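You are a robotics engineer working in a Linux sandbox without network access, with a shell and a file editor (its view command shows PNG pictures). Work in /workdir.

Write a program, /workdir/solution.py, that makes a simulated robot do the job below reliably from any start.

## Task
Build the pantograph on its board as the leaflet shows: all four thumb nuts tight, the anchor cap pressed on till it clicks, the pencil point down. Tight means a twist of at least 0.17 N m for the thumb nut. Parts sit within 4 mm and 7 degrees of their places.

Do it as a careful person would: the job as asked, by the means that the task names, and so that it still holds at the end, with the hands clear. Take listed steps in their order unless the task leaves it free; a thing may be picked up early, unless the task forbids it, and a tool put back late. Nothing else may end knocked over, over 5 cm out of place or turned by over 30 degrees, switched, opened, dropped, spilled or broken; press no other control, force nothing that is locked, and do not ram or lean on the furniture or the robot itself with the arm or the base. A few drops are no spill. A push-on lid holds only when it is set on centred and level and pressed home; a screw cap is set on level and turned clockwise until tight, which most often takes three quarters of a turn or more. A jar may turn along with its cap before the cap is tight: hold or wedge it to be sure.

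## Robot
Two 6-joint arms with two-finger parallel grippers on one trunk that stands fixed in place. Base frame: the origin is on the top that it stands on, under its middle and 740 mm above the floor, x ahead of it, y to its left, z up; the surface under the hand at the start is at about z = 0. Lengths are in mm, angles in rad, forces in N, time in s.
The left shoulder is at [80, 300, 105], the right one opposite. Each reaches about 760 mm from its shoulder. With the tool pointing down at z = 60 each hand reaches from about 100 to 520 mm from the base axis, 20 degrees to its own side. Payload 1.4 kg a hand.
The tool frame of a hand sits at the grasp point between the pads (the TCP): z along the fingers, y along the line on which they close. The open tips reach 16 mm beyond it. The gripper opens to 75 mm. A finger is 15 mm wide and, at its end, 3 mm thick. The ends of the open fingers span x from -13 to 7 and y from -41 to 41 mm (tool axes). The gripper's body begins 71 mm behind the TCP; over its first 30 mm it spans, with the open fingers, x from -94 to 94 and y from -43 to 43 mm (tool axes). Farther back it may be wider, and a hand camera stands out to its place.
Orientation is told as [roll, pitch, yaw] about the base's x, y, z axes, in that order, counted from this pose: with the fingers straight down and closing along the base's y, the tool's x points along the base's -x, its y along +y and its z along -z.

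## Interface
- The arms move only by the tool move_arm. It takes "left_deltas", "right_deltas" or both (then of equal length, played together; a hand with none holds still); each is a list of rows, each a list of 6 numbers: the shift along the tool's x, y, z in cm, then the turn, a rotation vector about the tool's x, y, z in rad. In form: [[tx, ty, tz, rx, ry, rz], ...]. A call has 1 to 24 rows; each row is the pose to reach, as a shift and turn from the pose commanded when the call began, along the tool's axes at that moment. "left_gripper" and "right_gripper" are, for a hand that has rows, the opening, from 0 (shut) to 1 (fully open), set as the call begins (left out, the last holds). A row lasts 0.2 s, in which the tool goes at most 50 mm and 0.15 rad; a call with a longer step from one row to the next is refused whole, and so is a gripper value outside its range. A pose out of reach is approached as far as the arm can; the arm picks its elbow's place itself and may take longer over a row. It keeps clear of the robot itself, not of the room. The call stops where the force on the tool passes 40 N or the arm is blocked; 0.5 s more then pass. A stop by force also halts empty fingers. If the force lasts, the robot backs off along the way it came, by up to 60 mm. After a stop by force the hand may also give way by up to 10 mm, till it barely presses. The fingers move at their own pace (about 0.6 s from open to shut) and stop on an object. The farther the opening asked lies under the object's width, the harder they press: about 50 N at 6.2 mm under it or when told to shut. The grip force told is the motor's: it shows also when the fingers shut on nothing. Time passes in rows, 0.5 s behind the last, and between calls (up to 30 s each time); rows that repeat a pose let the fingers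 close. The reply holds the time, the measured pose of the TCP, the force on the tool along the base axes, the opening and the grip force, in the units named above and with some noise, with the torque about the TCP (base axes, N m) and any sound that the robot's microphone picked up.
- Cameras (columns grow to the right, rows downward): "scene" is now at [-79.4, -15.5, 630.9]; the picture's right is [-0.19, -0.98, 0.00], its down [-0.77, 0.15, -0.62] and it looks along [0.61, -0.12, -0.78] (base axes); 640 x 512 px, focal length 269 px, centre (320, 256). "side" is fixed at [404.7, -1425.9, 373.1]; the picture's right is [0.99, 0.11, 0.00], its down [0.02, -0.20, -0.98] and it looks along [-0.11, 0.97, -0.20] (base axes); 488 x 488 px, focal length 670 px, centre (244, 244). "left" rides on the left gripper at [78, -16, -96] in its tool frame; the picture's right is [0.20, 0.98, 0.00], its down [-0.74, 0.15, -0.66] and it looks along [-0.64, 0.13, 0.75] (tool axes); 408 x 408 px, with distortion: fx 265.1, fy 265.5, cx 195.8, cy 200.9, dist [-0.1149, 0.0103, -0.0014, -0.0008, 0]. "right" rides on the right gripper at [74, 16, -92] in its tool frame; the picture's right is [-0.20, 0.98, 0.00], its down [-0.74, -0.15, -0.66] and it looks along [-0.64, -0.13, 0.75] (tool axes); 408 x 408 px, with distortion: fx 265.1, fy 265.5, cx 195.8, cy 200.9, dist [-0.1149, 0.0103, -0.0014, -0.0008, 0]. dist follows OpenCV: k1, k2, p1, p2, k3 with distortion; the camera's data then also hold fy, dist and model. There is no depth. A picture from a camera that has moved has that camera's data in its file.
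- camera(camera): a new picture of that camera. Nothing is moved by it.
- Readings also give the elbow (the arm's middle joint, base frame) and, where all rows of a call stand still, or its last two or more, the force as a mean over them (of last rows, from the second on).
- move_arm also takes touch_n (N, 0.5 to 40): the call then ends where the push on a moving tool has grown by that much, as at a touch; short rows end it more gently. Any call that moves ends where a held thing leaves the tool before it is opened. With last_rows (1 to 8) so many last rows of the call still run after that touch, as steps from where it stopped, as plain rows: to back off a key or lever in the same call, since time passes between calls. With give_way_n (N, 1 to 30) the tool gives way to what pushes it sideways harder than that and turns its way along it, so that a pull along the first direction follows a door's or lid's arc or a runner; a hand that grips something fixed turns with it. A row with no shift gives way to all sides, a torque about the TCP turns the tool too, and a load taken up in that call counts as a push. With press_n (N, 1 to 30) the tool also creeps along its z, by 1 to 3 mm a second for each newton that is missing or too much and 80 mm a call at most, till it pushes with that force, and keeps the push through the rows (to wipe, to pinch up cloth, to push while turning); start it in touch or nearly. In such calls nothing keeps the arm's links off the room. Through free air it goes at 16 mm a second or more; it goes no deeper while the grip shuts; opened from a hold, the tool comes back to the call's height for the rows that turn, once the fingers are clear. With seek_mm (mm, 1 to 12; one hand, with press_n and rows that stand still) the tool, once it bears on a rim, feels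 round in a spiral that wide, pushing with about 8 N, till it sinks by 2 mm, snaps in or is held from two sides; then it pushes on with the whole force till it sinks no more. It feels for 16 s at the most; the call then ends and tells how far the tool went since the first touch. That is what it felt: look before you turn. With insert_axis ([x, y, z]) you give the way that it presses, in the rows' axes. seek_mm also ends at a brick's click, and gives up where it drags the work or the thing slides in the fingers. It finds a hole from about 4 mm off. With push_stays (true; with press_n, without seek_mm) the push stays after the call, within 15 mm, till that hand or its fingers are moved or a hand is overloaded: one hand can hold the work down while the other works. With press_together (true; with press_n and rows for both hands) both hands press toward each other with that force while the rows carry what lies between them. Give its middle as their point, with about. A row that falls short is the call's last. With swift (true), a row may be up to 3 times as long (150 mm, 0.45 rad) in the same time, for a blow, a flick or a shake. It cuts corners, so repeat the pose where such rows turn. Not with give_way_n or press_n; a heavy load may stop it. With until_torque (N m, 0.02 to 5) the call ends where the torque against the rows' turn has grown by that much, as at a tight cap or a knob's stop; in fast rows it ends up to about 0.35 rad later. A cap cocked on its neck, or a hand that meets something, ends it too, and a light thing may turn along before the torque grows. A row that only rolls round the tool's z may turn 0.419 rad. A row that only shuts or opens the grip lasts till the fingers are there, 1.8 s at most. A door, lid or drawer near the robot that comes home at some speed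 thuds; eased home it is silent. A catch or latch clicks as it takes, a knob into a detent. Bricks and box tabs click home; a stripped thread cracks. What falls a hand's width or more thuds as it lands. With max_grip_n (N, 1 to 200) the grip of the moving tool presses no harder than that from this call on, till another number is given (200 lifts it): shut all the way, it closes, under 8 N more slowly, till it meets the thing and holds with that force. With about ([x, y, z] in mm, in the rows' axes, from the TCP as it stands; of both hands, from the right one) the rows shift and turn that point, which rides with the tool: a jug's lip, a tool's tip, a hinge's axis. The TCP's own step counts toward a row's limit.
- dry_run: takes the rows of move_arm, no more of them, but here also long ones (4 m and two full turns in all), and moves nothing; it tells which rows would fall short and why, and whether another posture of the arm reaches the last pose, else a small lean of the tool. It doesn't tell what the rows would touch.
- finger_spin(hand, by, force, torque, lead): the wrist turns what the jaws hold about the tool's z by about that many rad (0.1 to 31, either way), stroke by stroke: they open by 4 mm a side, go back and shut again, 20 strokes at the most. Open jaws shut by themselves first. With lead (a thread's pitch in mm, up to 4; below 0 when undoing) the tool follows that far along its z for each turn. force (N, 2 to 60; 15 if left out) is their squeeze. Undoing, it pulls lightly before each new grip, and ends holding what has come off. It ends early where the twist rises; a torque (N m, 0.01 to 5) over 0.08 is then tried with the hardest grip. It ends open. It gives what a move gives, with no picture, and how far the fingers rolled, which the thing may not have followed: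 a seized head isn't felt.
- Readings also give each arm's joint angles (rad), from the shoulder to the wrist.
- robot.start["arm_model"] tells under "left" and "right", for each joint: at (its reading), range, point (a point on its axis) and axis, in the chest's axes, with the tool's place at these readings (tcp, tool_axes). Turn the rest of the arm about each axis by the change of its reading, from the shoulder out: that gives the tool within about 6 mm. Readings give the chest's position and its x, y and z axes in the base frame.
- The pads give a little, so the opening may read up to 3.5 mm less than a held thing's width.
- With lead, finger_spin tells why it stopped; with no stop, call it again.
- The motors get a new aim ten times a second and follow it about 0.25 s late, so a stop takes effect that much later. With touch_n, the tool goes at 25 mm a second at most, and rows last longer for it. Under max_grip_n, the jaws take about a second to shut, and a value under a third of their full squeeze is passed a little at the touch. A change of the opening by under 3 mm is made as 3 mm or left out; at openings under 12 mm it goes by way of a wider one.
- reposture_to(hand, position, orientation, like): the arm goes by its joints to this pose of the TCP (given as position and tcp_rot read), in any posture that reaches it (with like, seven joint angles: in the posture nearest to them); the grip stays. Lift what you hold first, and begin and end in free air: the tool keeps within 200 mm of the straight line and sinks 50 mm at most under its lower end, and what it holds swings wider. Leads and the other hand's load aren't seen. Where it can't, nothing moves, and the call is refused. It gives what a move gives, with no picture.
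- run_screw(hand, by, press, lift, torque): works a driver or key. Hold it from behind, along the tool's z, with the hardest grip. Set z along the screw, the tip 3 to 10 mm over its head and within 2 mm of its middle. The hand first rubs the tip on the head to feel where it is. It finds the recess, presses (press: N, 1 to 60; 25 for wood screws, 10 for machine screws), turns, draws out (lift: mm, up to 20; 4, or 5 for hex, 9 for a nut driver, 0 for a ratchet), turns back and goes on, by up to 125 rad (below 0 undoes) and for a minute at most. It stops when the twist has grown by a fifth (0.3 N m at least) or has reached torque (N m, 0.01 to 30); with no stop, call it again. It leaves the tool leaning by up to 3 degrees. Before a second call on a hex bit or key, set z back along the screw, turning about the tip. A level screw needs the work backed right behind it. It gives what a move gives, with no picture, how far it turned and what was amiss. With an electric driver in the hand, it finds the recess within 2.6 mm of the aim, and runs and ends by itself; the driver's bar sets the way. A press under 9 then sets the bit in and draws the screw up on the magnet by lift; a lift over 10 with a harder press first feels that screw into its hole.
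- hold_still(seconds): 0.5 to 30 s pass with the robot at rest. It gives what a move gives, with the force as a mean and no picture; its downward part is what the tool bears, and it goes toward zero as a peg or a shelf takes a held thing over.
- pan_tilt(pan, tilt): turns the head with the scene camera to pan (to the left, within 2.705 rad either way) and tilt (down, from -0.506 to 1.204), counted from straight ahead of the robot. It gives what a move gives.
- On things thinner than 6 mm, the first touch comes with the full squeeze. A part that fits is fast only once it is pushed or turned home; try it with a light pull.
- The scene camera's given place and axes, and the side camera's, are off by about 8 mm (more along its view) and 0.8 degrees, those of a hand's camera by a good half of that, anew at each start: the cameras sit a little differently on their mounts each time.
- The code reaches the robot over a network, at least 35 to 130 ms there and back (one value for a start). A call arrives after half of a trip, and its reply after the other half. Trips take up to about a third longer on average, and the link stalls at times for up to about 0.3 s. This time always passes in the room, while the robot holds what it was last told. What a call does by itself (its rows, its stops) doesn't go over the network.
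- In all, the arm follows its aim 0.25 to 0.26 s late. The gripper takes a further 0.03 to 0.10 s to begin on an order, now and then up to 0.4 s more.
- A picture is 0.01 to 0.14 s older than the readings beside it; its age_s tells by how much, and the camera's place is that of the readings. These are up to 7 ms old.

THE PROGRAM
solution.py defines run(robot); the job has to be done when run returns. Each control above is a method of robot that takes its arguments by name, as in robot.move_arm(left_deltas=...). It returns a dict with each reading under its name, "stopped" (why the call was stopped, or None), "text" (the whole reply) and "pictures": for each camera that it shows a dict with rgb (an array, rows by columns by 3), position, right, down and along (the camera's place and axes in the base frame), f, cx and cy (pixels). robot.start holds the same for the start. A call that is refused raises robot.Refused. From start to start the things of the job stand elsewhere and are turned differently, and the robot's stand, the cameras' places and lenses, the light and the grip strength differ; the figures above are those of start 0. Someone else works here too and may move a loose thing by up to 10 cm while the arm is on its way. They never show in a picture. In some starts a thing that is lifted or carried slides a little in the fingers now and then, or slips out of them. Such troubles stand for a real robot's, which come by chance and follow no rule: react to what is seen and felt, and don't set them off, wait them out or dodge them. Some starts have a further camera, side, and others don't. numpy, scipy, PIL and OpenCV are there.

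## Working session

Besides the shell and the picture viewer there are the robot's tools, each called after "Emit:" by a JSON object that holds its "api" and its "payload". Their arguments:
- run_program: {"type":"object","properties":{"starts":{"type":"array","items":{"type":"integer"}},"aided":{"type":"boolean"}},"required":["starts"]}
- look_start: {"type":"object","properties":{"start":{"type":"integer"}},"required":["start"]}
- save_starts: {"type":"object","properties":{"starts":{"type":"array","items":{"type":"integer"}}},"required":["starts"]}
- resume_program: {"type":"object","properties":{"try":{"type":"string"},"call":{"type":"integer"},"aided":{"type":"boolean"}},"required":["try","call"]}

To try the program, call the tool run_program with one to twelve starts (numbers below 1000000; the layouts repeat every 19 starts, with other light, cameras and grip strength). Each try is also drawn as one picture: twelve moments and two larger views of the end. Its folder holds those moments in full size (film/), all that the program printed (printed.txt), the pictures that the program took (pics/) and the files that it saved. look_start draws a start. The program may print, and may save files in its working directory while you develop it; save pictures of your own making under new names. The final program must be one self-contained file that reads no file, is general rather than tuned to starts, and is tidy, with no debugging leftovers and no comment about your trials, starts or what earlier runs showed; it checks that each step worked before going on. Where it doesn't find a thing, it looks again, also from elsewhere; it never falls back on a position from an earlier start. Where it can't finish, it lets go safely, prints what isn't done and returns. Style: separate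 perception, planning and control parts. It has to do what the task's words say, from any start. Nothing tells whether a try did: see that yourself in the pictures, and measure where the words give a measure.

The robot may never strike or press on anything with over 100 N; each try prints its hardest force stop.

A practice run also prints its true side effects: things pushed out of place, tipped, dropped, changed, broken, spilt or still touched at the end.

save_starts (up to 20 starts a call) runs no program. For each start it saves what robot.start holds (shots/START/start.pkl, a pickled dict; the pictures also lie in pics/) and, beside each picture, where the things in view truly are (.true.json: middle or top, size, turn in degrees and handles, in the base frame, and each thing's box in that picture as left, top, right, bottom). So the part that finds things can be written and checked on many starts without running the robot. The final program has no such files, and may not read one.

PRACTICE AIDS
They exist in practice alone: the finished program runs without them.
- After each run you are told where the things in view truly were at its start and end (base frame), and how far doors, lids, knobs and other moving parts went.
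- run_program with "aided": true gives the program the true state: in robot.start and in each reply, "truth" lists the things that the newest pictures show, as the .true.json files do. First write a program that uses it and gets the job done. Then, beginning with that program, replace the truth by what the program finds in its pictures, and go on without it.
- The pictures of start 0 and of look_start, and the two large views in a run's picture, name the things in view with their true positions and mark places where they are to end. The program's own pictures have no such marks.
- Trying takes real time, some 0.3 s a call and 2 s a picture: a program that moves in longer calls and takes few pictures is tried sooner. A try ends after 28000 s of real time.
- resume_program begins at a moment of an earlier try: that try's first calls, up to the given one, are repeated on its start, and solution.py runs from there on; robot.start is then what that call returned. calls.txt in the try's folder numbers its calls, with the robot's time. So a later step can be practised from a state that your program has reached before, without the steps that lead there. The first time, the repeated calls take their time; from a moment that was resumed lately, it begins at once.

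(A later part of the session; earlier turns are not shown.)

```bash
cd /workdir && cat src/g_planning.py
```

```text
# ======================================================================================================
# Planning: keeping clear
# ======================================================================================================

OPEN_WIDTH, TIP = 75.0, 16.0
PLAY_TO_GRIP, PUSHING_WIDTH = 14.0, 12.0
WORK_MARGIN = 0.04
STEEPEST = 58 * DEG
HOUSING_SKIN = skin_of(housing_solids(), 12)
HOUSING_EDGES = np.vstack([solid.edges[:, 0] for solid in housing_solids()])
FINGER_SKIN = np.vstack([skin_of([solid], step) for solid, step in zip(finger_solids(1), (4, 6, 10))])
FINGER_SKIN[FINGER_SKIN[:, 2] > 0, 2] *= TIP / FINGER[0, 0, 2]


def gripper_points(*widths):
    fingers = [(FINGER_SKIN + Y * width / 2) * [1, side, 1] for width in widths for side in (1, -1)]
    return np.vstack(fingers + [HOUSING_SKIN])


def clear_of_robot(tools, slack=0.0):
    """For each pose, whether the gripper's housing and the wrist keep away from the mast and the arms' feet."""
    housing, wrist = (np.einsum('nij,kj->nki', tools[:, :3, :3], points) + tools[:, None, :3, 3]
                      for points in (HOUSING_EDGES, [LINKS[5]]))
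    posts = [((-10, 0), 72, 128)] + [(arm_base(hand), 90, 153) for hand in HANDS]
    return np.all([np.minimum(apart(housing, post).min(1) - near, apart(wrist, post)[:, 0] - far) > -slack
                   for post, near, far in posts], 0)


def strain(hand, tools, headroom=0.0):
    """How awkward it is for the arm to work at poses and up to headroom over them; infinite where it cannot."""
    low, high = (hand.model.joints_roughly(shift(0, 0, up) @ tools) for up in (0, headroom))
    margin, tilt = np.minimum(joint_margin(low), joint_margin(high)), np.arccos(np.clip(-tools[:, 2, 2], -1, 1))
    cost = (0.1 / np.clip(margin, WORK_MARGIN, 0.3) + 0.15 * low[:, 5] ** 2 + 4 * np.maximum(low[:, 1] - 0.8, 0)
            + 2.5 * tilt + 15 * np.maximum(tilt - 32 * DEG, 0))
    return np.where((margin > WORK_MARGIN) & (tilt < STEEPEST) & clear_of_robot(tools), cost, np.inf)


def route(hand, goal, width, lowest):
    """Joint readings for a way to the goal: straight up, across at the lowest clear height, straight down. Near the
    mast or the arm's foot the way across may have to bulge outward."""
    terrain, start = Terrain(hand.world), hand.tool
    points = gripper_points(hand.width, width)
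    if hand.held:
        points = np.vstack([points, carry(hand.held.pose, hand.held.kind.skin)])
    best = -np.inf, None
    for radius, height in itertools.product((0, 230), np.arange(max(min(start[2, 3], goal[2, 3]), lowest), 230, 12)):
        ends = [shift(0, 0, max(height - pose[2, 3], 0)) @ pose for pose in (start, goal)]
        try:
            up, down = hand.line(ends[0]), hand.line(ends[1], goal)[::-1] + hand.line(goal, goal)
            across = [hand.nearest(outward(hand, pose, radius)) for pose in ends] + down[:1]
        except Setback:
            continue
        tools = np.array([hand.model.tool(joints) for a, b in zip(up[-1:] + across, across)
                          for joints in np.linspace(a, b, int(np.abs(b - a).max() / 0.025) + 2)])
        gap = min(terrain.gap(tools, points, 18).min(), 18 if clear_of_robot(tools, 8).all() else 5)
        length, swing = np.linalg.norm(place_of(goal) - place_of(start)), np.abs(up[-1] - down[0]).max()
        if gap >= min(18, 8 + 0.15 * length + 20 * swing):
            return up, across, down
        best = max(best, (gap, (up, across, down)), key=lambda pair: pair[0])
    if best[0] < 4:
        raise Setback(f'no clear way for the {hand.name} hand')
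    return best[1]


def outward(hand, pose, radius):
    """The pose, moved out to this distance from the mast and from the arm's foot if it is nearer."""
    for post in (-60 * X, arm_base(hand.name)):
        ray = (place_of(pose) - post) * [1, 1, 0]
        pose = shift(*unit(ray) * max(radius - np.linalg.norm(ray), 0)) @ pose
    return pose


def leaning_out(hand, place, lean):
    """The turn that points a tool at a place away from the arm's foot, which lets it reach farther."""
    return turn(unit(np.cross(place - arm_base(hand.name), Z)) * lean)


def viewpoints(bench, place, distance, hands):
    """A hand, and two poses of its tool from which its camera sees a place from different sides. They are not the same
    each time."""
    terrain, yaws, best = Terrain(bench.world), np.arange(24) * 15 * DEG, (np.inf, None, None)
    for hand in hands:
        ways = [(lean * DEG, farther) for lean in (0, 10, 20, 32, 44, -14, -28) for farther in (0, 25, 50)]
        tools = np.array([shift(*place) @ leaning_out(hand, place, lean) @ turn(Z * yaw) @ DOWN
                          @ shift(25, 0, -distance - farther) for yaw in yaws for lean, farther in ways])
        clear = terrain.gap(shift(0, 0, -8) @ tools, gripper_points(OPEN_WIDTH), 18) >= 18
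        costs = np.where(clear, strain(hand, tools), np.inf).reshape(len(yaws), -1)
        costs += [farther / 40 for _, farther in ways]
        tools, costs = tools.reshape(len(yaws), -1, 4, 4)[range(len(yaws)), costs.argmin(1)], costs.min(1)
        costs += 0.6 * RANDOM.random(len(yaws))
        pairs = costs + costs[:, None] + 6 * np.maximum(90 * DEG - np.abs(wrap(yaws - yaws[:, None])), 0) + hand.parked
        if pairs.min() < best[0]:
            pair = tools[list(np.unravel_index(pairs.argmin(), pairs.shape))]
            rolls = np.abs(hand.model.joints_roughly(pair)[:, 5] - hand.joints[5])
            best = pairs.min(), hand, list(pair[rolls.argsort()])
    if best[1] is None:
        raise Setback('a place cannot be looked at')
    return best[1:]


# ======================================================================================================
# Planning: which hand takes a part, with which grip, and where it sets the part down in between
# ======================================================================================================

RELAY = 5.0
PRESSING_REACH = 350.0
PUSH_LENGTHS = np.arange(0, 161, 10)
BAD_REACHES = (100, 165, 199, 214, 380, 700), (25, 3, 3, 0, 0, 64)
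STOPS = [(x, y) for x in (115, 145) for y in (-90, -30, 30, 90)]


@functools.lru_cache(None)
def grips_of(kind):
    """The tool's poses in the part's axes with which it can be held, and what speaks against each."""
    grips = []
    if kind.is_bar:
        halves, leans = (0, np.pi)[:3 - kind.turns], np.arange(-30, 31, 10) * DEG
        for (rank, x), depth, half, lean in itertools.product(enumerate(kind.zone), (6.0, 2.5), halves, leans):
            back = shift(0, 0, (depth - 7 * abs(np.sin(lean))) / np.cos(lean) - TIP)
            grips.append((shift(x, 0, BAR_THICKNESS / 2) @ turn(Z * half) @ turn(Y * lean) @ DOWN @ back,
                          0.3 * rank + 0.4 * (6 - depth)))
    else:
        low, high = kind.zone
        lying = carry(kind.lying(turn(Y * 90 * DEG)), kind.middle)[2]
        for lean in np.arange(-174, 181, 6) * DEG if high else np.arange(-90, 91, 6) * DEG:
            sin, cos = abs(np.sin(lean)), np.cos(lean)
            height = low + 6.5 * sin if cos > -0.01 else high - 6.5 * sin
            beyond = min(5 * sin, lying - 1.6 - 6.5 * abs(cos)) if sin > 0.7 else 4 * sin
            azimuths = (0, 15, 30, 45) if kind.turns and sin < 0.51 else (0, 30) if kind.turns else (0,)
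            for azimuth, aside in itertools.product(azimuths, (0, 4.5, -4) if high and sin > 0.4 else (0,)):
                tips = turn(Z * azimuth * DEG) @ shift(-np.sign(lean) * beyond, 0, height) @ turn(Y * lean) @ DOWN
                grips.append((tips @ shift(aside, 0, -TIP), 0.7 * abs(aside)))
    return [np.array(column) for column in zip(*grips)]


def stances(hands, terrain, kind, grips, poses, headroom):
    """What it costs each hand to hold the part with each grip in each pose."""
    tools, points = poses[None] @ grips[:, None], gripper_points(kind.width + PLAY_TO_GRIP)
    costs = np.full((len(hands), *tools.shape[:2]), np.inf)
    fair = (-tools[..., 2, 2] > np.cos(STEEPEST)) & (np.abs(tools[..., 2, 1]) < (0.3 if kind.turns else 0.14))
    costs[:, fair] = [strain(hand, tools[fair], headroom) for hand in hands]
    fair = np.isfinite(costs).any(0)
    if fair.any():
        touching, raised = terrain.gap(tools[fair], points, 1.5), terrain.gap(shift(0, 0, 7) @ tools[fair], points, 9)
        costs[:, fair] += np.where(touching > -0.5, 5 * np.maximum(1.2 - touching, 0) + 0.35 * (9 - raised), np.inf)
    return costs


def stops_for(terrain, kind):
    """Free places between the arms for the part. For each, the poses that it may be let go in, their cost, and the
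    poses in which it then lies."""
    if kind.is_bar:
        ways = [turn(Z * yaw * DEG) for yaw in range(0, 360 // kind.turns, 15)]
    else:
        ways = [turn(Z * yaw * DEG) @ turn(Y * 90 * DEG) for yaw in range(0, 360, 45)] + [np.eye(4)] * (0 in kind.rests)
    slants = (0,) if kind.is_bar or 0 not in kind.rests else (0, 9, -9, 18, -18)
    for way in ways:
        poses = np.array([kind.lying(way @ equal @ turn(Y * slant * DEG)) for slant in slants for equal in kind.equals])
        costs = np.repeat([0.4 * (slant / 9) ** 2 for slant in slants], len(kind.equals))
        free = [shift(*stop) for stop in STOPS if terrain.gap(shift(*stop, 19) @ poses[:1], kind.skin, 18)[0] >= 18]
        for place in free if kind.is_bar else [free[k] for k in RANDOM.permutation(len(free))[:3]]:
            yield place @ poses, costs, place @ poses[:len(kind.equals)]


def sweeps(costs):
    """For a round part's stances, through how many of its equal poses the hand can go on clockwise from each."""
    able = np.isfinite(costs)
    return np.cumprod([np.roll(able, step, -1) for step in range(able.shape[-1])], 0).sum(0) - 1


class Transfer:
    """A hand takes a part, seen in the pose source, with a grip and sets it down in the pose target."""

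    def __init__(self, hand, grip, source, target, final):
        self.hand, self.grip, self.source, self.target, self.final = hand, grip, source, target, final


def plan_transfer(bench, part, seat, noise):
    """The first of the transfers that bring the part to its seat most easily, or None if it cannot be taken as it
    lies; noise gives other ones a chance."""
    kind, hands, terrain = part.kind, bench.hands, Terrain(bench.world, [part])
    grips, against = grips_of(kind)
    sources, seats = bench.pose(part) @ kind.equals, seat.pose(bench) @ kind.equals
    taking = stances(hands, terrain, kind, grips, sources, lift_for(part) - 8) + against[:, None]
    taking += noise * RANDOM.random(taking.shape[:2])[..., None] + noise * RANDOM.random(taking.shape)
    if not np.isfinite(taking).any():
        return None
    seating = stances(hands, terrain, kind, grips, seats, seat.entry + 7)
    seating += 8 * np.maximum(np.arccos(np.clip(-grips[:, 2, 2], -1, 1)) - 15 * DEG, 0)[:, None]
    if part.name == 'thumb nut':
        seating += np.where(sweeps(seating) >= 4, 14 / np.maximum(sweeps(seating), 1), np.inf)
    if part.name == 'anchor cap':
        levers = np.array([apart(place_of(seats[0]), arm_base(hand.name)) for hand in hands])
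        seating += 0.1 * np.maximum(levers - PRESSING_REACH, 0)[:, None, None]
    endings = [(seating, seats)]
    if (taking.min(-1) + seating.min(-1)).min() > RELAY + 3:
        stops = [(stances(hands, terrain, kind, grips, poses, 12) + costs + RELAY, poses,
                  stances(hands, terrain, kind, grips, lying, 12).min(-1) + against)
                 for poses, costs, lying in stops_for(terrain, kind)]
        for _ in range(3):
            onward = np.min([costs.min(-1) for costs, _ in endings], 0)
            endings[1:] = [(costs + (again + onward).min(), poses) for costs, poses, again in stops]
    costs, poses = min(endings, key=lambda ending: (taking.min(-1) + ending[0].min(-1)).min())
    total = taking.min(-1) + costs.min(-1)
    if not np.isfinite(total.min()):
        return None
    hand, grip = np.unravel_index(total.argmin(), total.shape)
    say('PLAN', part.name, 'cost %.1f take %.1f' % (total.min(), taking[hand, grip].min()), 'direct %.1f' % (taking.min(-1) + seating.min(-1)).min(), hands[hand].name, 'final' if poses is seats else 'relay', 'grip', place_of(grips[grip]), 'lean %.0f' % (np.arctan2(-grips[grip][0, 2], -grips[grip][2, 2]) / DEG), 'q', *[hands[hand].model.joints_roughly(p @ grips[grip]) for p in (sources[taking[hand, grip].argmin()], poses[costs[hand, grip].argmin()])])  # DEV
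    return Transfer(hands[hand], grips[grip], sources[taking[hand, grip].argmin()], poses[costs[hand, grip].argmin()],
                    poses is seats)


def leeway(bench, part, tool, width):
    """A small shift that keeps the fingers off what stands close by a part, while they go down round it."""
    points, shifts = carry(tool, gripper_points(width)), ring(5, 0, 8)
    hits = (Terrain(bench.world, [part]).under(points + shifts[:, None]) > points[:, 2] + 3).sum(1)
    return shift(*-hits @ shifts / (2 * max(hits.sum(), 1)))


def hardship(bench, part):
    """Of equal parts, those that are lost or lie close to an arm's foot are left for last."""
    return -min(*(apart(bench.middle(part), arm_base(hand)) for hand in HANDS), 170) if part.known else 0


def lift_for(part):
    return TUBE_TOP + 5 if part.name == 'pencil' else 20.0


def plan_stop(bench, hand, anyhow):
    """Where to set down what the hand holds, or None. With anyhow, it need not stay as it is set down."""
    kind, terrain = hand.held.kind, Terrain(bench.world)
    ways = [(poses, costs) for poses, costs, _ in stops_for(terrain, kind)]
    if anyhow:
        attitude = shift(*-place_of(bench.pose(hand.held))) @ bench.pose(hand.held)
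        lying = np.array([kind.lying(turn(Z * yaw * DEG) @ attitude) for yaw in range(0, 360, 30)])
        ways += [(shift(*stop) @ lying, 50) for stop in STOPS]
    stops = [(stances([hand], terrain, kind, inverse(hand.held.pose)[None], poses, 12)[0, 0] + costs, poses)
             for poses, costs in ways]
    costs, poses = min(stops, key=lambda stop: stop[0].min(), default=(np.array([np.inf]), None))
    return poses[costs.argmin()] if np.isfinite(costs.min()) else None


def plan_pinch(bench, part, noise):
    """For a small part that no proper grip fits where it lies: a hand, its opening, its tool's pose for any pinch that
    can lift the part out, and the movement that takes both to a free place. None if there is no such pinch."""
    terrain, middle, best = Terrain(bench.world, [part]), bench.middle(part), (np.inf, None)
    skin = carry(bench.pose(part), part.kind.skin)
    moves = np.array([shift(*stop, -max(skin[:, 2].min(), 0)) @ turn(Z * yaw * DEG) @ shift(*-middle[:2])
                      for stop in STOPS for yaw in range(0, 360, 30)])
    crowded = 18 - terrain.gap(shift(0, 0, 19) @ moves, skin, 18)
    ways = np.array(list(itertools.product(np.arange(-24, 49, 6) * DEG, np.arange(36) * 10 * DEG, (0, 3, -3))))
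    for hand in bench.hands:
        tools = np.array([shift(*middle) @ leaning_out(hand, middle, lean) @ turn(Z * yaw) @ DOWN
                          @ shift(aside, 0, 3 - TIP) for lean, yaw, aside in ways])
        slant, skew = np.abs(tools[:, 2, 1]), np.arccos(np.clip(tools[:, :3, 1] @ bench.pose(part)[:3, 2], -1, 1))
        costs = strain(hand, tools, 12) + 6 * slant + 2 * np.abs(np.sin(2 * skew)) + 0.4 * np.abs(ways[:, 2])
        for tool, cost in zip(tools[slant < 0.3], costs[slant < 0.3] + noise * RANDOM.random(np.sum(slant < 0.3))):
            width = 2 * np.abs(carry(inverse(tool), skin)[:, 1]).max() + 11
            if cost < best[0] and width < 50:
                touching, raised = terrain.gap(np.array([tool, shift(0, 0, 7) @ tool]), gripper_points(width), 9)
                leaving = strain(hand, moves @ tool, 25) + crowded
                cost += 0.35 * (9 - raised) + 0.3 * leaving.min() if touching > 0.5 else np.inf
                best = min(best, (cost, (hand, width, tool, moves[leaving.argmin()])), key=lambda plan: plan[0])
    if best[1]: say('PINCH', part.name, 'cost %.1f' % best[0], best[1][0].name, 'width %.0f' % best[1][1], 'from', middle, 'axis', bench.pose(part)[:3, 2], 'y', best[1][2][:3, 1], 'z', best[1][2][:3, 2], 'to', carry(best[1][3], middle))  # DEV
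    return best[1]


def push_ways(bench, terrain, firm, part, tried):
    """For each heading, the shifts of a part along it, and how bad a place each of them leaves it in. Places that
    have been tried count as bad ones. firm is the terrain without the things that may be shoved along."""
    middle, skin = bench.middle(part), carry(bench.pose(part), part.kind.skin)
    around = np.vstack([ring(18, 0), ring(30, 0)])
    for yaw in yaw_of(bench.board_near(middle).pose) + np.arange(24) * 15 * DEG:
        ways = np.outer(PUSH_LENGTHS, turn(Z * yaw)[:3, 0])
        ends = middle + ways
        sunk = np.mean([ground.under(skin + ways[:, None]) > skin[:, 2] + 2.5 for ground in (terrain, firm)], 2)
        shoving, blocked = np.cumsum(sunk > sunk[:, :1] + 0.04, 1) > 0
        free = ~blocked & (ends[:, 0] > 100) & (abs(ends[:, 1]) < max(abs(middle[1]) + 20, 400))
        reach = np.min([apart(ends, arm_base(hand)) for hand in HANDS], 0)
        crowded = np.mean(terrain.under(ends[:, None] + around) > skin[:, 2].min() + 4, 1)
        costs = (PUSH_LENGTHS / 60 + 8 * crowded + 4 * shoving + np.interp(reach, *BAD_REACHES)
                 + sum(np.interp(apart(ends, place), (0, 50), (5, 0)) for place in tried))
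        yield yaw, ways, np.where(np.cumprod(free) & (PUSH_LENGTHS >= 30), costs, np.inf)


def plan_push(bench, part, tried, noise):
    """For a part that cannot be taken where it lies: a hand, its opening, its tool's pose behind the part, and the way
    along which it shoves the part to a freer place. The part lies against the edges of the half-open fingers, or else
    against the shut ones; they pass just over the table, or else topple it by its top."""
    light = [other for other in bench.loose() if other.name in ('thumb nut', 'anchor cap') and other.parent is None]
    terrain, firm, middle = Terrain(bench.world, [part]), Terrain(bench.world, [part] + light), bench.middle(part)
    skin, plans = carry(bench.pose(part), part.kind.skin) - middle * [1, 1, 0], []
    pushers = [(np.pi, PUSHING_WIDTH, 0), (np.pi / 2, 0, 1.5), (-np.pi / 2, 0, 1.5), (np.pi, 0, 3)]
    low, top, leans = max(skin[:, 2].min(), 0), skin[:, 2].max(), np.arange(-36, 25, 12) * DEG
    heights = ([(low - 2, 0), (low + 3.5, 3)] if part.kind.is_bar else
               [(low + 6, 0)] + [(top - down, np.where(PUSH_LENGTHS > 40, np.inf, 9 - down)) for down in (4, 2)])
    for (yaw, ways, outcome), hand in itertools.product(push_ways(bench, terrain, firm, part, tried), bench.hands):
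        heading = turn(Z * yaw)
        for (spin, width, against), lean, (height, risk) in itertools.product(pushers, leans, heights):
            attitude = leaning_out(hand, middle, lean) @ turn(Z * (yaw + spin)) @ DOWN @ shift(0, 0, -TIP)
            overhang = max(-attitude[:3, 2] @ heading[:3, 0], 0) / -attitude[2, 2]
            behind = (skin @ heading[:3, 0] - overhang * np.maximum(skin[:, 2] - height, 0)).min() - 11
            across = skin[skin[:, 2] > height] @ heading[:3, 1]
            for aside in (0, 3, -3, 6, -6):
                if min(across.max() - aside, aside - across.min()) > width / 2 + 1:
                    start = shift(*middle[:2], height) @ shift(*carry(heading, (behind, aside, 0))) @ attitude
                    costs = outcome + against + risk + 0.3 * abs(aside) + noise * RANDOM.random()
                    plans.append((hand, width, start, ways, costs))
    best = (np.inf,)
    for hand, width, start, ways, costs in sorted(plans, key=lambda plan: plan[-1].min()):
        if costs.min() >= best[0]:
            break
        tools = start + np.pad(ways[..., None], ((0, 0), (0, 1), (3, 0)))
        effort = np.maximum.accumulate(strain(hand, tools, 10))
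        if (effort + costs).min() < best[0]:
            points = gripper_points(width)
            gaps = np.minimum.accumulate(np.minimum(terrain.gap(tools[:1], points, 4.5), firm.gap(tools, points, 4.5)))
            costs = np.where(gaps > 1, costs + effort + 0.5 * (4.5 - gaps), np.inf)
            best = min(best, (costs.min(), hand, width, start, ways[costs.argmin()]), key=lambda plan: plan[0])
    if not np.isfinite(best[0]):
        raise Setback(f'the {part.name} can be neither taken nor moved')
    say('PUSH', part.name, 'cost %.1f' % best[0], best[1].name, 'width', best[2], 'from', middle, 'tip', carry(best[3], Z * TIP) - middle * [1, 1, 0], 'z', best[3][:3, 2], 'by', best[4])  # DEV
    return best[1:]


def sweep_of(bench, hand):
    """How far the hand can turn the round part that it holds, clockwise from where it is."""
    part = hand.held
    poses = np.array([about(bench.middle(part), equal) @ bench.pose(part) for equal in part.kind.equals])
    costs = stances([hand], Terrain(bench.world), part.kind, inverse(part.pose)[None], shift(0, 0, 2) @ poses, 0)
    costs[..., 0] = 0
    return max(sweeps(costs)[0, 0, 0], 1) * 2 * np.pi / len(poses)


def plan_stroke(bench, nut, pose):
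    """The hand that can turn the nut best, its tool's pose at the start of a stroke, and the stroke's angle."""
    kind = nut.kind
    grips = np.array([shift(0, 0, 2.5) @ grip for grip, against in zip(*grips_of(kind))
                      if -grip[2, 2] > np.cos(32 * DEG) and not against])
    costs = stances(bench.hands, Terrain(bench.world, [nut]), kind, grips, pose @ kind.equals, 5)
    lengths = np.minimum(sweeps(costs), 13)
    parked = np.array([hand.parked for hand in bench.hands])[:, None, None]
    costs = 30 / np.maximum(lengths, 1) + costs.min(-1, keepdims=True) + 0.1 * costs + 0.5 * parked
    costs[lengths < 2] = np.inf
    if not np.isfinite(costs.min()):
        raise Setback('no hand can turn a nut')
    hand, grip, start = np.unravel_index(costs.argmin(), costs.shape)
    angle = lengths[hand, grip, start] * 2 * np.pi / len(kind.equals)
    return bench.hands[hand], pose @ kind.equals[start] @ grips[grip], angle
```

```bash
cd /workdir && cat src/h_control.py; cat dev/o.py; cat build.sh; ls exp | tail -20
```

```text
# ======================================================================================================
# Control: soft joints with friction
# ======================================================================================================

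ROW_TIME, MOST_ROWS, ROW_SHIFT, ROW_TURN = 0.2, 24, 48.0, 0.145
ROW_UNITS = np.array([0.1, 0.1, 0.1, 1, 1, 1])
FAST, STEADY, SLOW = 190.0, 60.0, 25.0
JOINT_LAG = np.array([0.06, 0.05, 0.05, 0.14, 0.14, 0.14])
STIFFNESS = np.array([80.0, 80.0, 80.0, 10.0, 10.0, 10.0])
PULSE_GAIN = np.array([0.2, 0.6, 0.47, 0.35, 0.37, 0.36])
JOINT_CHOICES = [3], [4], [5], [3, 4], [3, 4, 5], [1, 3, 4, 5], [0, 3, 4, 5], [0, 1, 3, 4, 5], [0, 1, 2, 3, 4, 5]
THREAD_LEAD = 1.25


def friction_band(joints):
    """How far the command has to lead each joint, upward and downward, to make it move."""
    out = 2.64 * np.sin(joints[1]) - 0.8
    return np.array([7, 18 + 4.5 * out, 15, 17, 15, 14]) * MRAD, -np.array([7, 24 + 7 * out, 21, 17, 15, 14]) * MRAD


def pulse_for(joints, change):
    """How far one row has to swing out to leave each joint moved by a few mrad."""
    out = 2.64 * np.sin(joints[1]) - 0.8
    up, down = np.array([10, 28.5 + 8.6 * out, 23, 12, 20, 17]), -np.array([10, 37 + 10 * out, 27, 24, 27, 24])
    return np.where(np.abs(change) < 0.3 * MRAD, 0, np.where(change > 0, up, down) * MRAD + change / PULSE_GAIN)


def eased(angle, step):
    """The angle row by row, as much of it as one call can take, with gentle ends."""
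    count = min(int(angle / step) + 1, MOST_ROWS - 2)
    return np.cumsum(np.r_[0.5, np.ones(count - 1), 0.5]) * min(step, angle / count)


class Hand:
    """One arm. Poses given to it are true ones. aim is what the motors were last told; a stop changes that for both
    arms, and it is then not known."""

    def __init__(self, robot, world, name):
        self.robot, self.world, self.name = robot, world, name
        start = robot.start
        self.model = world.add_arm(name, joints_for(name, read_pose(start, name)))
        mount = inverse(read_pose(start, name)) @ camera_pose(start['pictures'][name])
        self.camera = world.add('camera', [], self.model, mount, spread(3.7, 3.7, 4, 0.005, 0.005, 0.005))
        self.fingers = [world.add('finger', finger_solids(side), self.model, np.eye(4)) for side in (1, -1)]
        world.add('palm', palm_solids(), self.model, np.eye(4))
        self.aim, self.held, self.other, self.parked, self.finger_looks = None, None, None, False, 0
        self.stiction, self.clicked = np.zeros((2, 6)), False
        self.note(start)

    @property
    def joints(self):
        return self.model.joints

    @property
    def tool(self):
        return self.model.tool()

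    def note(self, reply):
        self.reply, self.width = reply, reply[self.name + '_gripper_width']
        self.squeeze = reply[self.name + '_grasp_force']
        self.listen(reply)
        self.world.arm_moved(self.name, joints_for(self.name, read_pose(reply, self.name)))
        for finger, side in zip(self.fingers, (1, -1)):
            finger.pose = shift(0, side * self.width / 2, 0)

    def listen(self, reply):
        self.clicked |= any(sound in reply.get('text', '').partition('heard')[2] for sound in ('snap', 'click'))
        if 'heard' in reply.get('text', ''): say('HEARD', reply['text'].partition('heard')[2][:60])  # DEV

    def call(self, control, **arguments):
        try:
            self.note(control(**arguments))
        except self.robot.Refused as refusal:
            self.aim = self.other.aim = None
            raise Setback(f'a move of the {self.name} arm was refused: {refusal}')

    def synchronise(self):
        """Tells the motors the pose that they read, so that the command is known again."""
        self.aim = self.joints.clip(JOINT_LOW + 0.01, JOINT_HIGH - 0.01)
        pose = forward(self.name, self.aim)[0]
        angles = Rotation.from_matrix((pose @ DOWN)[:3, :3]).as_euler('xyz')
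        self.call(self.robot.reposture_to, hand=self.name, position=place_of(pose).tolist(),
                  orientation=angles.tolist())

    def send(self, aims, width=None, **options):
        """Plays joint commands, one a row; a step too long for a row takes several. True if a stop that was asked
        for has ended it."""
        if self.aim is None:
            self.synchronise()
        rows, last = [], self.aim
        for aim in np.clip(aims, JOINT_LOW + 0.004, JOINT_HIGH - 0.004):
            step = twist_of(inverse(forward(self.name, last)[0]) @ forward(self.name, aim)[0])
            count = int(max(np.linalg.norm(step[:3]) / ROW_SHIFT, np.linalg.norm(step[3:]) / ROW_TURN)) + 1
            rows += list(np.linspace(last, aim, count + (count > 1) + 1)[1:])
            last = aim
        if width is not None:
            options[self.name + '_gripper'] = float(np.clip(width / OPEN_WIDTH, 0, 1))
        for chunk in np.array_split(rows, -(-len(rows) // MOST_ROWS)):
            back = inverse(forward(self.name, self.aim)[0])
            deltas = [(twist_of(back @ forward(self.name, aim)[0]) * ROW_UNITS).tolist() for aim in chunk]
            before = self.joints.copy(), self.aim  # DEV
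            self.call(self.robot.move_arm, **{self.name + '_deltas': deltas}, **options)
            self.aim = chunk[-1]
            log_move(self, before, chunk)  # DEV
            if 'as far as the arm can' in self.reply['text']: say('SHORT', [line for line in self.reply['text'].splitlines() if 'as far as' in line], chunk[-1])  # DEV
            stop = self.reply['stopped']
            if stop or 'as far as the arm can' in self.reply['text']:
                self.aim = self.other.aim = None
                if not stop:
                    raise OutOfReach(f'the {self.name} arm has fallen short')
                if 'until_torque' in options and 'torque' in stop:
                    return True
                raise Setback(f'the {self.name} arm was stopped: {stop}')
        return False

    def leading(self, path):
        """The commands under which the joints follow a path in spite of their friction and lag."""
        path = np.array(path)
        steps = np.diff(np.vstack([self.joints, path]), axis=0)
        way = np.clip(np.cumsum(steps, 0) - np.cumsum(np.vstack([np.zeros((3, 6)), steps]), 0)[:-3], -1, 1)
        way = np.where(np.abs(path - self.joints).max(0) < 1.5 * MRAD, 0, np.clip(way / MRAD, -1, 1))
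        up, down = np.array([friction_band(joints) for joints in path]).transpose(1, 0, 2)
        aims = path + np.where(way > 0, up, -down) * way
        aims[:-1] += JOINT_LAG / ROW_TIME * steps[1:]
        return list(aims)

    def follow(self, path, width=None):
        """Runs through joint readings, one a row, and rests at the last with no strain on the joints."""
        aims = self.leading(path)
        self.send(aims + [aims[-1], path[-1]], width)

    def pace(self, waypoints, speed, start=None):
        """Joint readings row by row along straight lines in joint space, easing in and out."""
        points = np.array([self.joints if start is None else start] + list(waypoints))
        poses = [forward(self.name, joints)[0] for joints in points]
        twists = [twist_of(inverse(pose) @ after) for pose, after in zip(poses, poses[1:])]
        costs = [max(np.linalg.norm(twist[:3]), 330 * np.linalg.norm(twist[3:]), 300 * np.abs(step).max(), 1e-6)
                 for twist, step in zip(twists, np.diff(points, axis=0))]
        marks = np.r_[0, np.cumsum(costs)]
        count = int(marks[-1] / (speed * ROW_TIME)) + 1
        steps = np.r_[0.5, np.ones(count - 1), 0.5, 0.2] if speed > SLOW else np.ones(count)
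        at = np.cumsum(steps) / steps.sum() * marks[-1]
        return np.array([np.interp(at, marks, column) for column in points.T]).T

    def line(self, goal, start=None):
        """Joint readings along the tool's straight way to a pose; it leans outward where it must."""
        start = self.tool if start is None else start
        twist = twist_of(inverse(start) @ goal)
        count = int(max(np.linalg.norm(twist[:3]) / 12, np.linalg.norm(twist[3:]) / 0.1)) + 1
        return [self.nearest(start @ pose_of(twist * k / count)) for k in range(1, count + 1)]

    def nearest(self, tool):
        """Joint readings for the tool's place, with the least outward lean that brings it within reach."""
        for lean in np.arange(50) * DEG:
            joints = self.model.joints_to_read(about(place_of(tool), leaning_out(self, place_of(tool), lean)) @ tool)
            if joint_margin(joints) >= 0.02:
                return joints
        raise Setback(f'the {self.name} hand cannot reach')

    def glide(self, goal, speed=SLOW, width=None):
        self.follow(self.pace(self.line(goal), speed), width)

    def error_at(self, goal, point, joints=None):
        """The twist from the tool to the goal at a point that rides with it, and how the joints change it."""
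        joints = self.joints if joints is None else joints
        tool = self.model.tool(joints)
        here = carry(tool, point)
        error = np.r_[carry(goal, point) - here, twist_of(goal @ inverse(tool))[3:]]
        return error, adjoint(shift(*-here)) @ forward(self.name, self.model.true_joints(joints))[1]

    def jog(self, change):
        """Moves the joints a little; small changes are made by a pulse whose size is learnt as it goes."""
        here = self.joints
        with contextlib.suppress(OutOfReach):
            if np.abs(change).max() > 16 * MRAD:
                return self.follow([here + change / 2, here + change])
            ways, pulse = ((change < 0).astype(int), range(6)), pulse_for(here, change)
            self.send([here, here + pulse + np.sign(pulse) * self.stiction[ways], here])
            short = np.sign(pulse) * (change - (self.joints - here)) / PULSE_GAIN
            self.stiction[ways] = (self.stiction[ways] + 0.5 * short.clip(-0.008, 0.008)).clip(-0.01, 0.025)

    def correct(self, error, rates, tolerance):
        """One jog toward less error, with the wrist alone where that is enough; False if none is needed."""
        if np.all(np.abs(error) < tolerance):
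            return False
        room = np.array([np.minimum(JOINT_LOW + 0.025 - self.joints, 0),
                         np.maximum(JOINT_HIGH - 0.025 - self.joints, 0)])
        effects = np.vstack([rates / tolerance[:, None], np.eye(6) / 0.07])
        wanted = np.r_[error / tolerance, np.zeros(6)]
        for chosen in JOINT_CHOICES:
            change = np.zeros(6)
            change[chosen] = lsq_linear(effects[:, chosen], wanted, room[:, chosen], 'bvls').x
            if np.all(np.abs(error - rates @ change) < 0.7 * tolerance):
                break
        self.jog(change)
        return True

    def trim(self, goal, point, tolerance, tries=6):
        for _ in range(tries):
            if not self.correct(*self.error_at(goal, point), tolerance):
                return

    def sunk(self, depth, point):
        """The joint readings after the shoulder alone has lowered a point of the tool by this much."""
        joints, goal = self.joints.copy(), carry(self.tool, point)[2] - depth
        for _ in range(3):
            x, y, z = carry(self.model.tool(joints), point) - arm_base(self.name)
            joints[1] += (z + arm_base(self.name)[2] - goal) / (np.hypot(x, y) - LINKS[0][0])
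        return joints

    def sink(self, depth, point, push=0.0, speed=12.0):
        """Lowers a point of the tool by the shoulder alone, while friction holds the other joints. If it is held up
        at the end of its way, it bears down with about push newtons."""
        count = int(abs(depth) / (speed * ROW_TIME)) + 1
        lever = np.linalg.norm((carry(self.tool, point) - arm_base(self.name))[:2]) / 1000
        goal = self.sunk(depth, point) + np.eye(6)[1] * push * lever / STIFFNESS[1]
        aims = self.leading(np.linspace(self.joints, goal, count + 1)[1:])
        self.send(aims + aims[-1:])

    def rock(self, point, angle):
        """Goes on bearing down after a sink, while it turns round the point and its wrist shakes to and fro."""
        centre, rows = carry(self.tool, point), np.arange(1, 19)
        tools = [about(centre, turn(Z * angle * row / len(rows))) @ self.tool for row in rows]
        path = np.array([self.model.joints_to_read(tool) for tool in tools])
        path = path[np.maximum(np.cumprod(joint_margin(path) >= 0.01).cumsum() - 1, 0)]
        aims = np.array(self.leading(path))
        aims[:, 1] = path[:, 1] + self.aim[1] - self.joints[1]
        aims[:, 3:5] += 0.045 * np.sin(rows * np.pi / 3)[:, None] * np.c_[np.cos(rows * 0.17), np.sin(rows * 0.17)]
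        self.send([*aims, aims[-1]])

    def press(self, point, forces):
        """Bears down at a point of the tool with each force in turn till something snaps in; tells whether it has."""
        start, rates, last = self.joints, self.error_at(self.tool, point)[1][2] / 1000, 0.0
        for force in forces:
            if self.clicked:
                break
            aims = [start - rates * share / STIFFNESS for share in np.linspace(last, force, 3)[1:]]
            try:
                self.send(aims + aims[-1:] * 2)
            except Setback:
                break
            last = force
            say('press', force, self.reply[self.name + '_contact_force'], self.reply['text'].partition('heard')[2])  # DEV
        self.send(list(np.linspace(self.joints if self.aim is None else self.aim, self.joints, 4)[1:]))
        return self.clicked

    def screw(self, centre, angle, step):
        """Joint readings that take the tool clockwise round an upright thread, easing in, as far as the arm can go."""
        path = []
        for turned in eased(angle, step):
            screwed = shift(0, 0, -turned * THREAD_LEAD / (2 * np.pi)) @ about(centre, turn(-Z * turned))
            joints = self.model.joints_to_read(screwed @ self.tool)
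            if joint_margin(joints) < 0.02:
                break
            path.append(joints)
        return np.array(path).reshape(-1, 6)

    def relax(self, width=None, rows=1):
        self.send([self.joints] * rows, width)

    def set_width(self, width):
        self.send([self.joints if self.aim is None else self.aim] * 2, width)

    def shut(self):
        """The second call gives the squeeze time to build up."""
        for _ in range(2):
            self.set_width(0)

    def back_off(self):
        self.glide(self.tool @ shift(0, 0, -30), STEADY)


def camera_pose(picture):
    left, _, right = np.linalg.svd(np.array([picture['right'], picture['down'], picture['along']], float).T)
    pose = shift(*picture['position'])
    pose[:3, :3] = left @ right
    return pose
# o.py RUN call call ... [RUN call ...] : overlays side by side
import cv2,numpy as np,sys,glob
ims=[];size=int(sys.argv[1]) if sys.argv[1].isdigit() and '_' not in sys.argv[1] else 600
for a in sys.argv[1+sys.argv[1].isdigit():]:
    if '_' in a: run=a if 'start' in a else a.replace('_','_start');continue
    im=cv2.imread(f'/workdir/runs/{run}/o{int(a):04d}.jpg');im=cv2.resize(im,(size,size),interpolation=cv2.INTER_AREA);cv2.putText(im,run+' '+a,(3,15),0,.5,(0,0,255),1);ims.append(im)
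c=min(len(ims),1800//size)
while len(ims)%c: ims.append(ims[0]*0)
cv2.imwrite('/workdir/tmp/s.png',np.vstack([np.hstack(ims[k:k+c]) for k in range(0,len(ims),c)]))
#!/bin/bash
# build.sh [experiment file] : development build with logging; build.sh final : the tidy program
cd /workdir
if [ "$1" = final ]; then cat src/[a-y]_*.py | grep -v '# DEV$' > solution.py
else cat src/[a-y]_*.py dev/hooks.py $1 > solution.py; fi
python -c "import ast;ast.parse(open('/workdir/solution.py').read())" && wc -l solution.py
common.py
e1.py
e2.py
e3.py
e4.py
e5.py
e6.py
e7.py
e8.py
f1.py
f2.py
f3.py
f4.py
f5.py
f6.py
g1.py
h1.py
k1.py
res.py
spin.py
```

```bash
cd /workdir && awk '$2>1700' runs/051_start1000/calls.txt | awk '{printf "%s:%s:%s ", $1, $2, substr($4,1,3)} END {print ""}' | cut -c1-6000; ls runs/051_start1000/pics | tail -6
```

```text
933:1700.7:rep 934:1701.8:mov 935:1701.9:cam 936:1705.8:mov 937:1709.2:mov 938:1709.2:cam 939:1710.6:mov 940:1711.9:mov 941:1713.1:mov 942:1714.2:mov 943:1715.2:mov 944:1718.3:mov 945:1719.0:rep 946:1720.2:mov 947:1721.3:mov 948:1722.5:mov 949:1723.7:mov 950:1724.8:mov 951:1726.0:mov 952:1727.1:mov 953:1728.3:mov 954:1729.4:mov 955:1730.6:mov 956:1731.5:mov 957:1731.6:cam 958:1733.7:mov 959:1735.8:mov 960:1739.5:mov 961:1743.1:mov 962:1744.1:pan 963:1744.2:cam 964:1749.3:mov 965:1749.3:cam 966:1755.7:mov 967:1758.9:mov 968:1758.9:cam 969:1765.5:mov 970:1765.5:cam 971:1767.9:mov 972:1768.0:cam 973:1770.6:mov 974:1772.0:mov 975:1772.1:cam 976:1774.9:mov 977:1774.9:cam 978:1778.2:mov 979:1778.2:cam 980:1781.8:mov 981:1784.2:mov 982:1787.3:mov 983:1787.3:cam 984:1790.5:mov 985:1790.5:cam 986:1801.1:mov 987:1805.1:mov 988:1805.1:cam 989:1811.3:mov 990:1811.4:cam 991:1813.8:mov 992:1813.9:cam 993:1816.5:mov 994:1816.5:cam 995:1819.6:mov 996:1820.7:mov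 997:1822.9:mov 998:1825.8:mov 999:1825.8:cam 1000:1832.7:mov 1001:1836.2:mov 1002:1836.3:cam 1003:1844.9:mov 1004:1848.9:mov 1005:1848.9:cam 1006:1851.3:mov 1007:1851.4:cam 1008:1854.0:mov 1009:1854.1:cam 1010:1857.3:mov 1011:1858.4:mov 1012:1858.5:cam 1013:1862.0:mov 1014:1863.2:mov 1015:1865.5:mov 1016:1867.4:mov 1017:1870.4:mov 1018:1870.4:cam 1019:1877.0:mov 1020:1880.4:mov 1021:1880.4:cam 1022:1886.0:mov 1023:1890.2:mov 1024:1894.3:mov 1025:1894.4:cam 1026:1896.7:mov 1027:1896.8:cam 1028:1899.0:mov 1029:1899.1:cam 1030:1899.3:cam 1031:1900.6:mov 1032:1901.5:mov 1033:1903.9:mov 1034:1906.1:mov 1035:1909.9:mov 1036:1913.6:mov 1037:1915.6:mov 1038:1917.0:mov 1039:1918.1:mov 1040:1920.1:mov 1041:1923.0:mov 1042:1926.8:mov 1043:1930.3:mov 1044:1931.2:rep 1045:1934.7:mov 1046:1938.0:mov 1047:1938.1:cam 1048:1945.9:mov 1049:1945.9:cam 1050:1953.1:mov 1051:1956.7:mov 1052:1956.7:cam 1053:1958.8:mov 1054:1958.9:cam 1055:1960.9:mov 1056:1960.9:cam 1057:1962.3:mov 1058:1963.7:mov 1059:1965.1:mov 1060:1966.4:mov 1061:1967.8:mov 1062:1969.1:mov 1063:1969.2:cam 1064:1970.2:mov 1065:1972.3:mov 1066:1974.2:mov 1067:1978.0:mov 1068:1978.0:cam 1069:1985.5:mov 1070:1985.5:cam 1071:1992.3:mov 1072:1995.9:mov 1073:1995.9:cam 1074:1998.0:mov 1075:1998.0:cam 1076:2000.0:mov 1077:2000.1:cam 1078:2001.5:mov 1079:2002.8:mov 1080:2004.2:mov 1081:2005.5:mov 1082:2006.9:mov 1083:2008.2:mov 1084:2008.3:cam 1085:2009.3:mov 1086:2011.5:mov 1087:2013.3:mov 1088:2017.0:mov 1089:2017.1:cam 1090:2024.4:mov 1091:2024.5:cam 1092:2031.8:mov 1093:2035.4:mov 1094:2035.4:cam 1095:2037.5:mov 1096:2037.6:cam 1097:2039.8:mov 1098:2039.8:cam 1099:2041.3:mov 1100:2042.7:mov 1101:2044.0:mov 1102:2045.4:mov 1103:2046.7:mov 1104:2048.1:mov 1105:2048.2:cam 1106:2049.2:mov 1107:2051.3:mov 1108:2053.2:mov 1109:2056.7:mov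 1110:2056.8:cam 1111:2064.6:mov 1112:2064.6:cam 1113:2072.0:mov 1114:2075.6:mov 1115:2075.6:cam 1116:2077.7:mov 1117:2077.7:cam 1118:2079.8:mov 1119:2079.8:cam 1120:2081.2:mov 1121:2082.6:mov 1122:2083.9:mov 1123:2085.3:mov 1124:2086.7:mov 1125:2088.0:mov 1126:2088.1:cam 1127:2089.1:mov 1128:2091.3:mov 1129:2093.1:mov 1130:2096.9:mov 1131:2096.9:cam 1132:2104.3:mov 1133:2104.3:cam 1134:2111.5:mov 1135:2115.1:mov 1136:2115.1:cam 1137:2117.3:mov 1138:2117.4:cam 1139:2119.4:mov 1140:2119.5:cam 1141:2120.9:mov 1142:2122.2:mov 1143:2123.6:mov 1144:2125.0:mov 1145:2126.3:mov 1146:2127.7:mov 1147:2127.7:cam 1148:2128.7:mov 1149:2130.9:mov 1150:2132.8:mov 1151:2136.6:mov 1152:2136.7:cam 1153:2145.2:mov 1154:2145.3:cam 1155:2152.8:mov 1156:2157.4:mov 1157:2161.9:mov 1158:2166.2:mov 1159:2170.6:mov 1160:2174.7:mov 1161:2178.0:mov 1162:2178.1:cam 1163:2180.4:mov 1164:2180.4:cam 1165:2181.6:mov 1166:2183.8:mov 1167:2183.8:cam 1168:2185.3:mov 1169:2186.7:mov 1170:2188.0:mov 1171:2189.4:mov 1172:2190.7:mov 1173:2192.1:mov 1174:2192.2:cam 1175:2193.2:mov 1176:2195.3:mov 1177:2198.0:mov 1178:2201.2:mov 1179:2204.2:mov 1180:2208.0:mov 1181:2211.4:mov 1182:2211.4:cam 1183:2219.4:mov 1184:2219.5:cam 1185:2226.0:mov 1186:2230.7:mov 1187:2235.1:mov 1188:2239.4:mov 1189:2243.8:mov 1190:2247.7:mov 1191:2251.1:mov 1192:2251.1:cam 1193:2253.3:mov 1194:2253.4:cam 1195:2255.7:mov 1196:2255.8:cam 1197:2257.2:mov 1198:2258.6:mov 1199:2259.9:mov 1200:2261.3:mov 1201:2262.6:mov 1202:2264.0:mov 1203:2264.0:cam 1204:2266.7:mov 1205:2270.0:mov 1206:2273.0:mov 1207:2274.0:pan 1208:2274.2:cam 
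987_right.json
987_right.png
990_right.json
990_right.png
997_right.json
997_right.png
```

```bash
cd /workdir && cat > dev/p.py <<'EOF'
# p.py SIZE RUN call call ... : the program's own pictures side by side
import cv2,numpy as np,sys,glob
size=int(sys.argv[1]);ims=[]
for a in sys.argv[2:]:
    if '_' in a: run=a if 'start' in a else a.replace('_','_start');continue
    fs=glob.glob(f'/workdir/runs/{run}/pics/{int(a):03d}_*.png')
    if not fs: print('none',a);continue
    im=cv2.imread(fs[0]);im=cv2.resize(im,(size,size),interpolation=cv2.INTER_AREA);cv2.putText(im,fs[0].split('/')[-1],(3,15),0,.5,(0,0,255),1);ims.append(im)
c=min(len(ims),1800//size)
while len(ims)%c: ims.append(ims[0]*0)
cv2.imwrite('/workdir/tmp/s.png',np.vstack([np.hstack(ims[k:k+c]) for k in range(0,len(ims),c)]))
EOF
ls runs/051_start1000/pics | grep png | sort -n | awk -F_ '$1>900 && $1<1100' | tr '\n' ' '; python dev/p.py 300 051_1000 935 938 957 963 965 968 970 972 975 977 979 983 985 988 990 992 994 999 1002 1005 1007 1009 1012 1018 1021 1025 1027 1029 1030 1047
```

```text
909_right.png 912_right.png 920_right.png 924_right.png 932_right.png 935_right.png 942_right.png 945_right.png 952_right.png 955_right.png 962_right.png 966_right.png 977_right.png 980_right.png 987_right.png 990_right.png 997_right.png 1000_right.png 1020_right.png 1026_scene.png 1028_right.png 1031_right.png 1033_right.png 1035_right.png 1038_right.png 1040_right.png 1042_right.png 1046_right.png 1048_right.png 1051_right.png 1053_right.png 1055_right.png 1057_right.png 1062_right.png 1066_right.png 1069_right.png 1071_right.png 1073_right.png 1076_right.png 1082_right.png 1085_right.png 1089_right.png 1091_right.png 1093_right.png 1094_right.png none 938
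none 957
none 963
none 965
none 968
none 970
none 972
none 975
none 979
none 983
none 985
none 988
none 992
none 994
none 999
none 1002
none 1005
none 1007
none 1009
none 1012
none 1018
none 1021
none 1025
none 1027
none 1029
none 1030
none 1047
```

```bash
cd /workdir && python dev/p.py 300 051_1000 990 997 1000 1020 1026 1028 1031 1033 1035 1038 1040 1042 1046 1048 1051 1053 1055 1057 1062 1066 1069 1071 1073 1076 1082 1085 1089 1091 1093 1094; ls runs/051_start1000/pics | grep png | sort -n | awk -F_ '$1>1094' | tr '\n' ' '
```

```text
1112_left.png 1114_left.png 1117_left.png 1119_left.png 1121_left.png 1128_left.png 1133_left.png 1135_left.png 1138_left.png 1140_left.png 1142_left.png 1149_left.png 1154_left.png 1156_left.png 1159_left.png 1162_left.png 1164_left.png 1171_left.png 1176_left.png 1178_left.png 1181_left.png 1183_left.png 1185_left.png 1192_left.png 1197_left.png 1199_left.png 1202_left.png 1204_left.png 1206_left.png 1213_left.png 1218_left.png 1221_left.png 1229_right.png 1231_right.png 1234_right.png 1241_right.png 1249_left.png 1251_left.png 1259_right.png 1261_right.png 1263_right.png 1271_right.png 1276_scene.png 
```

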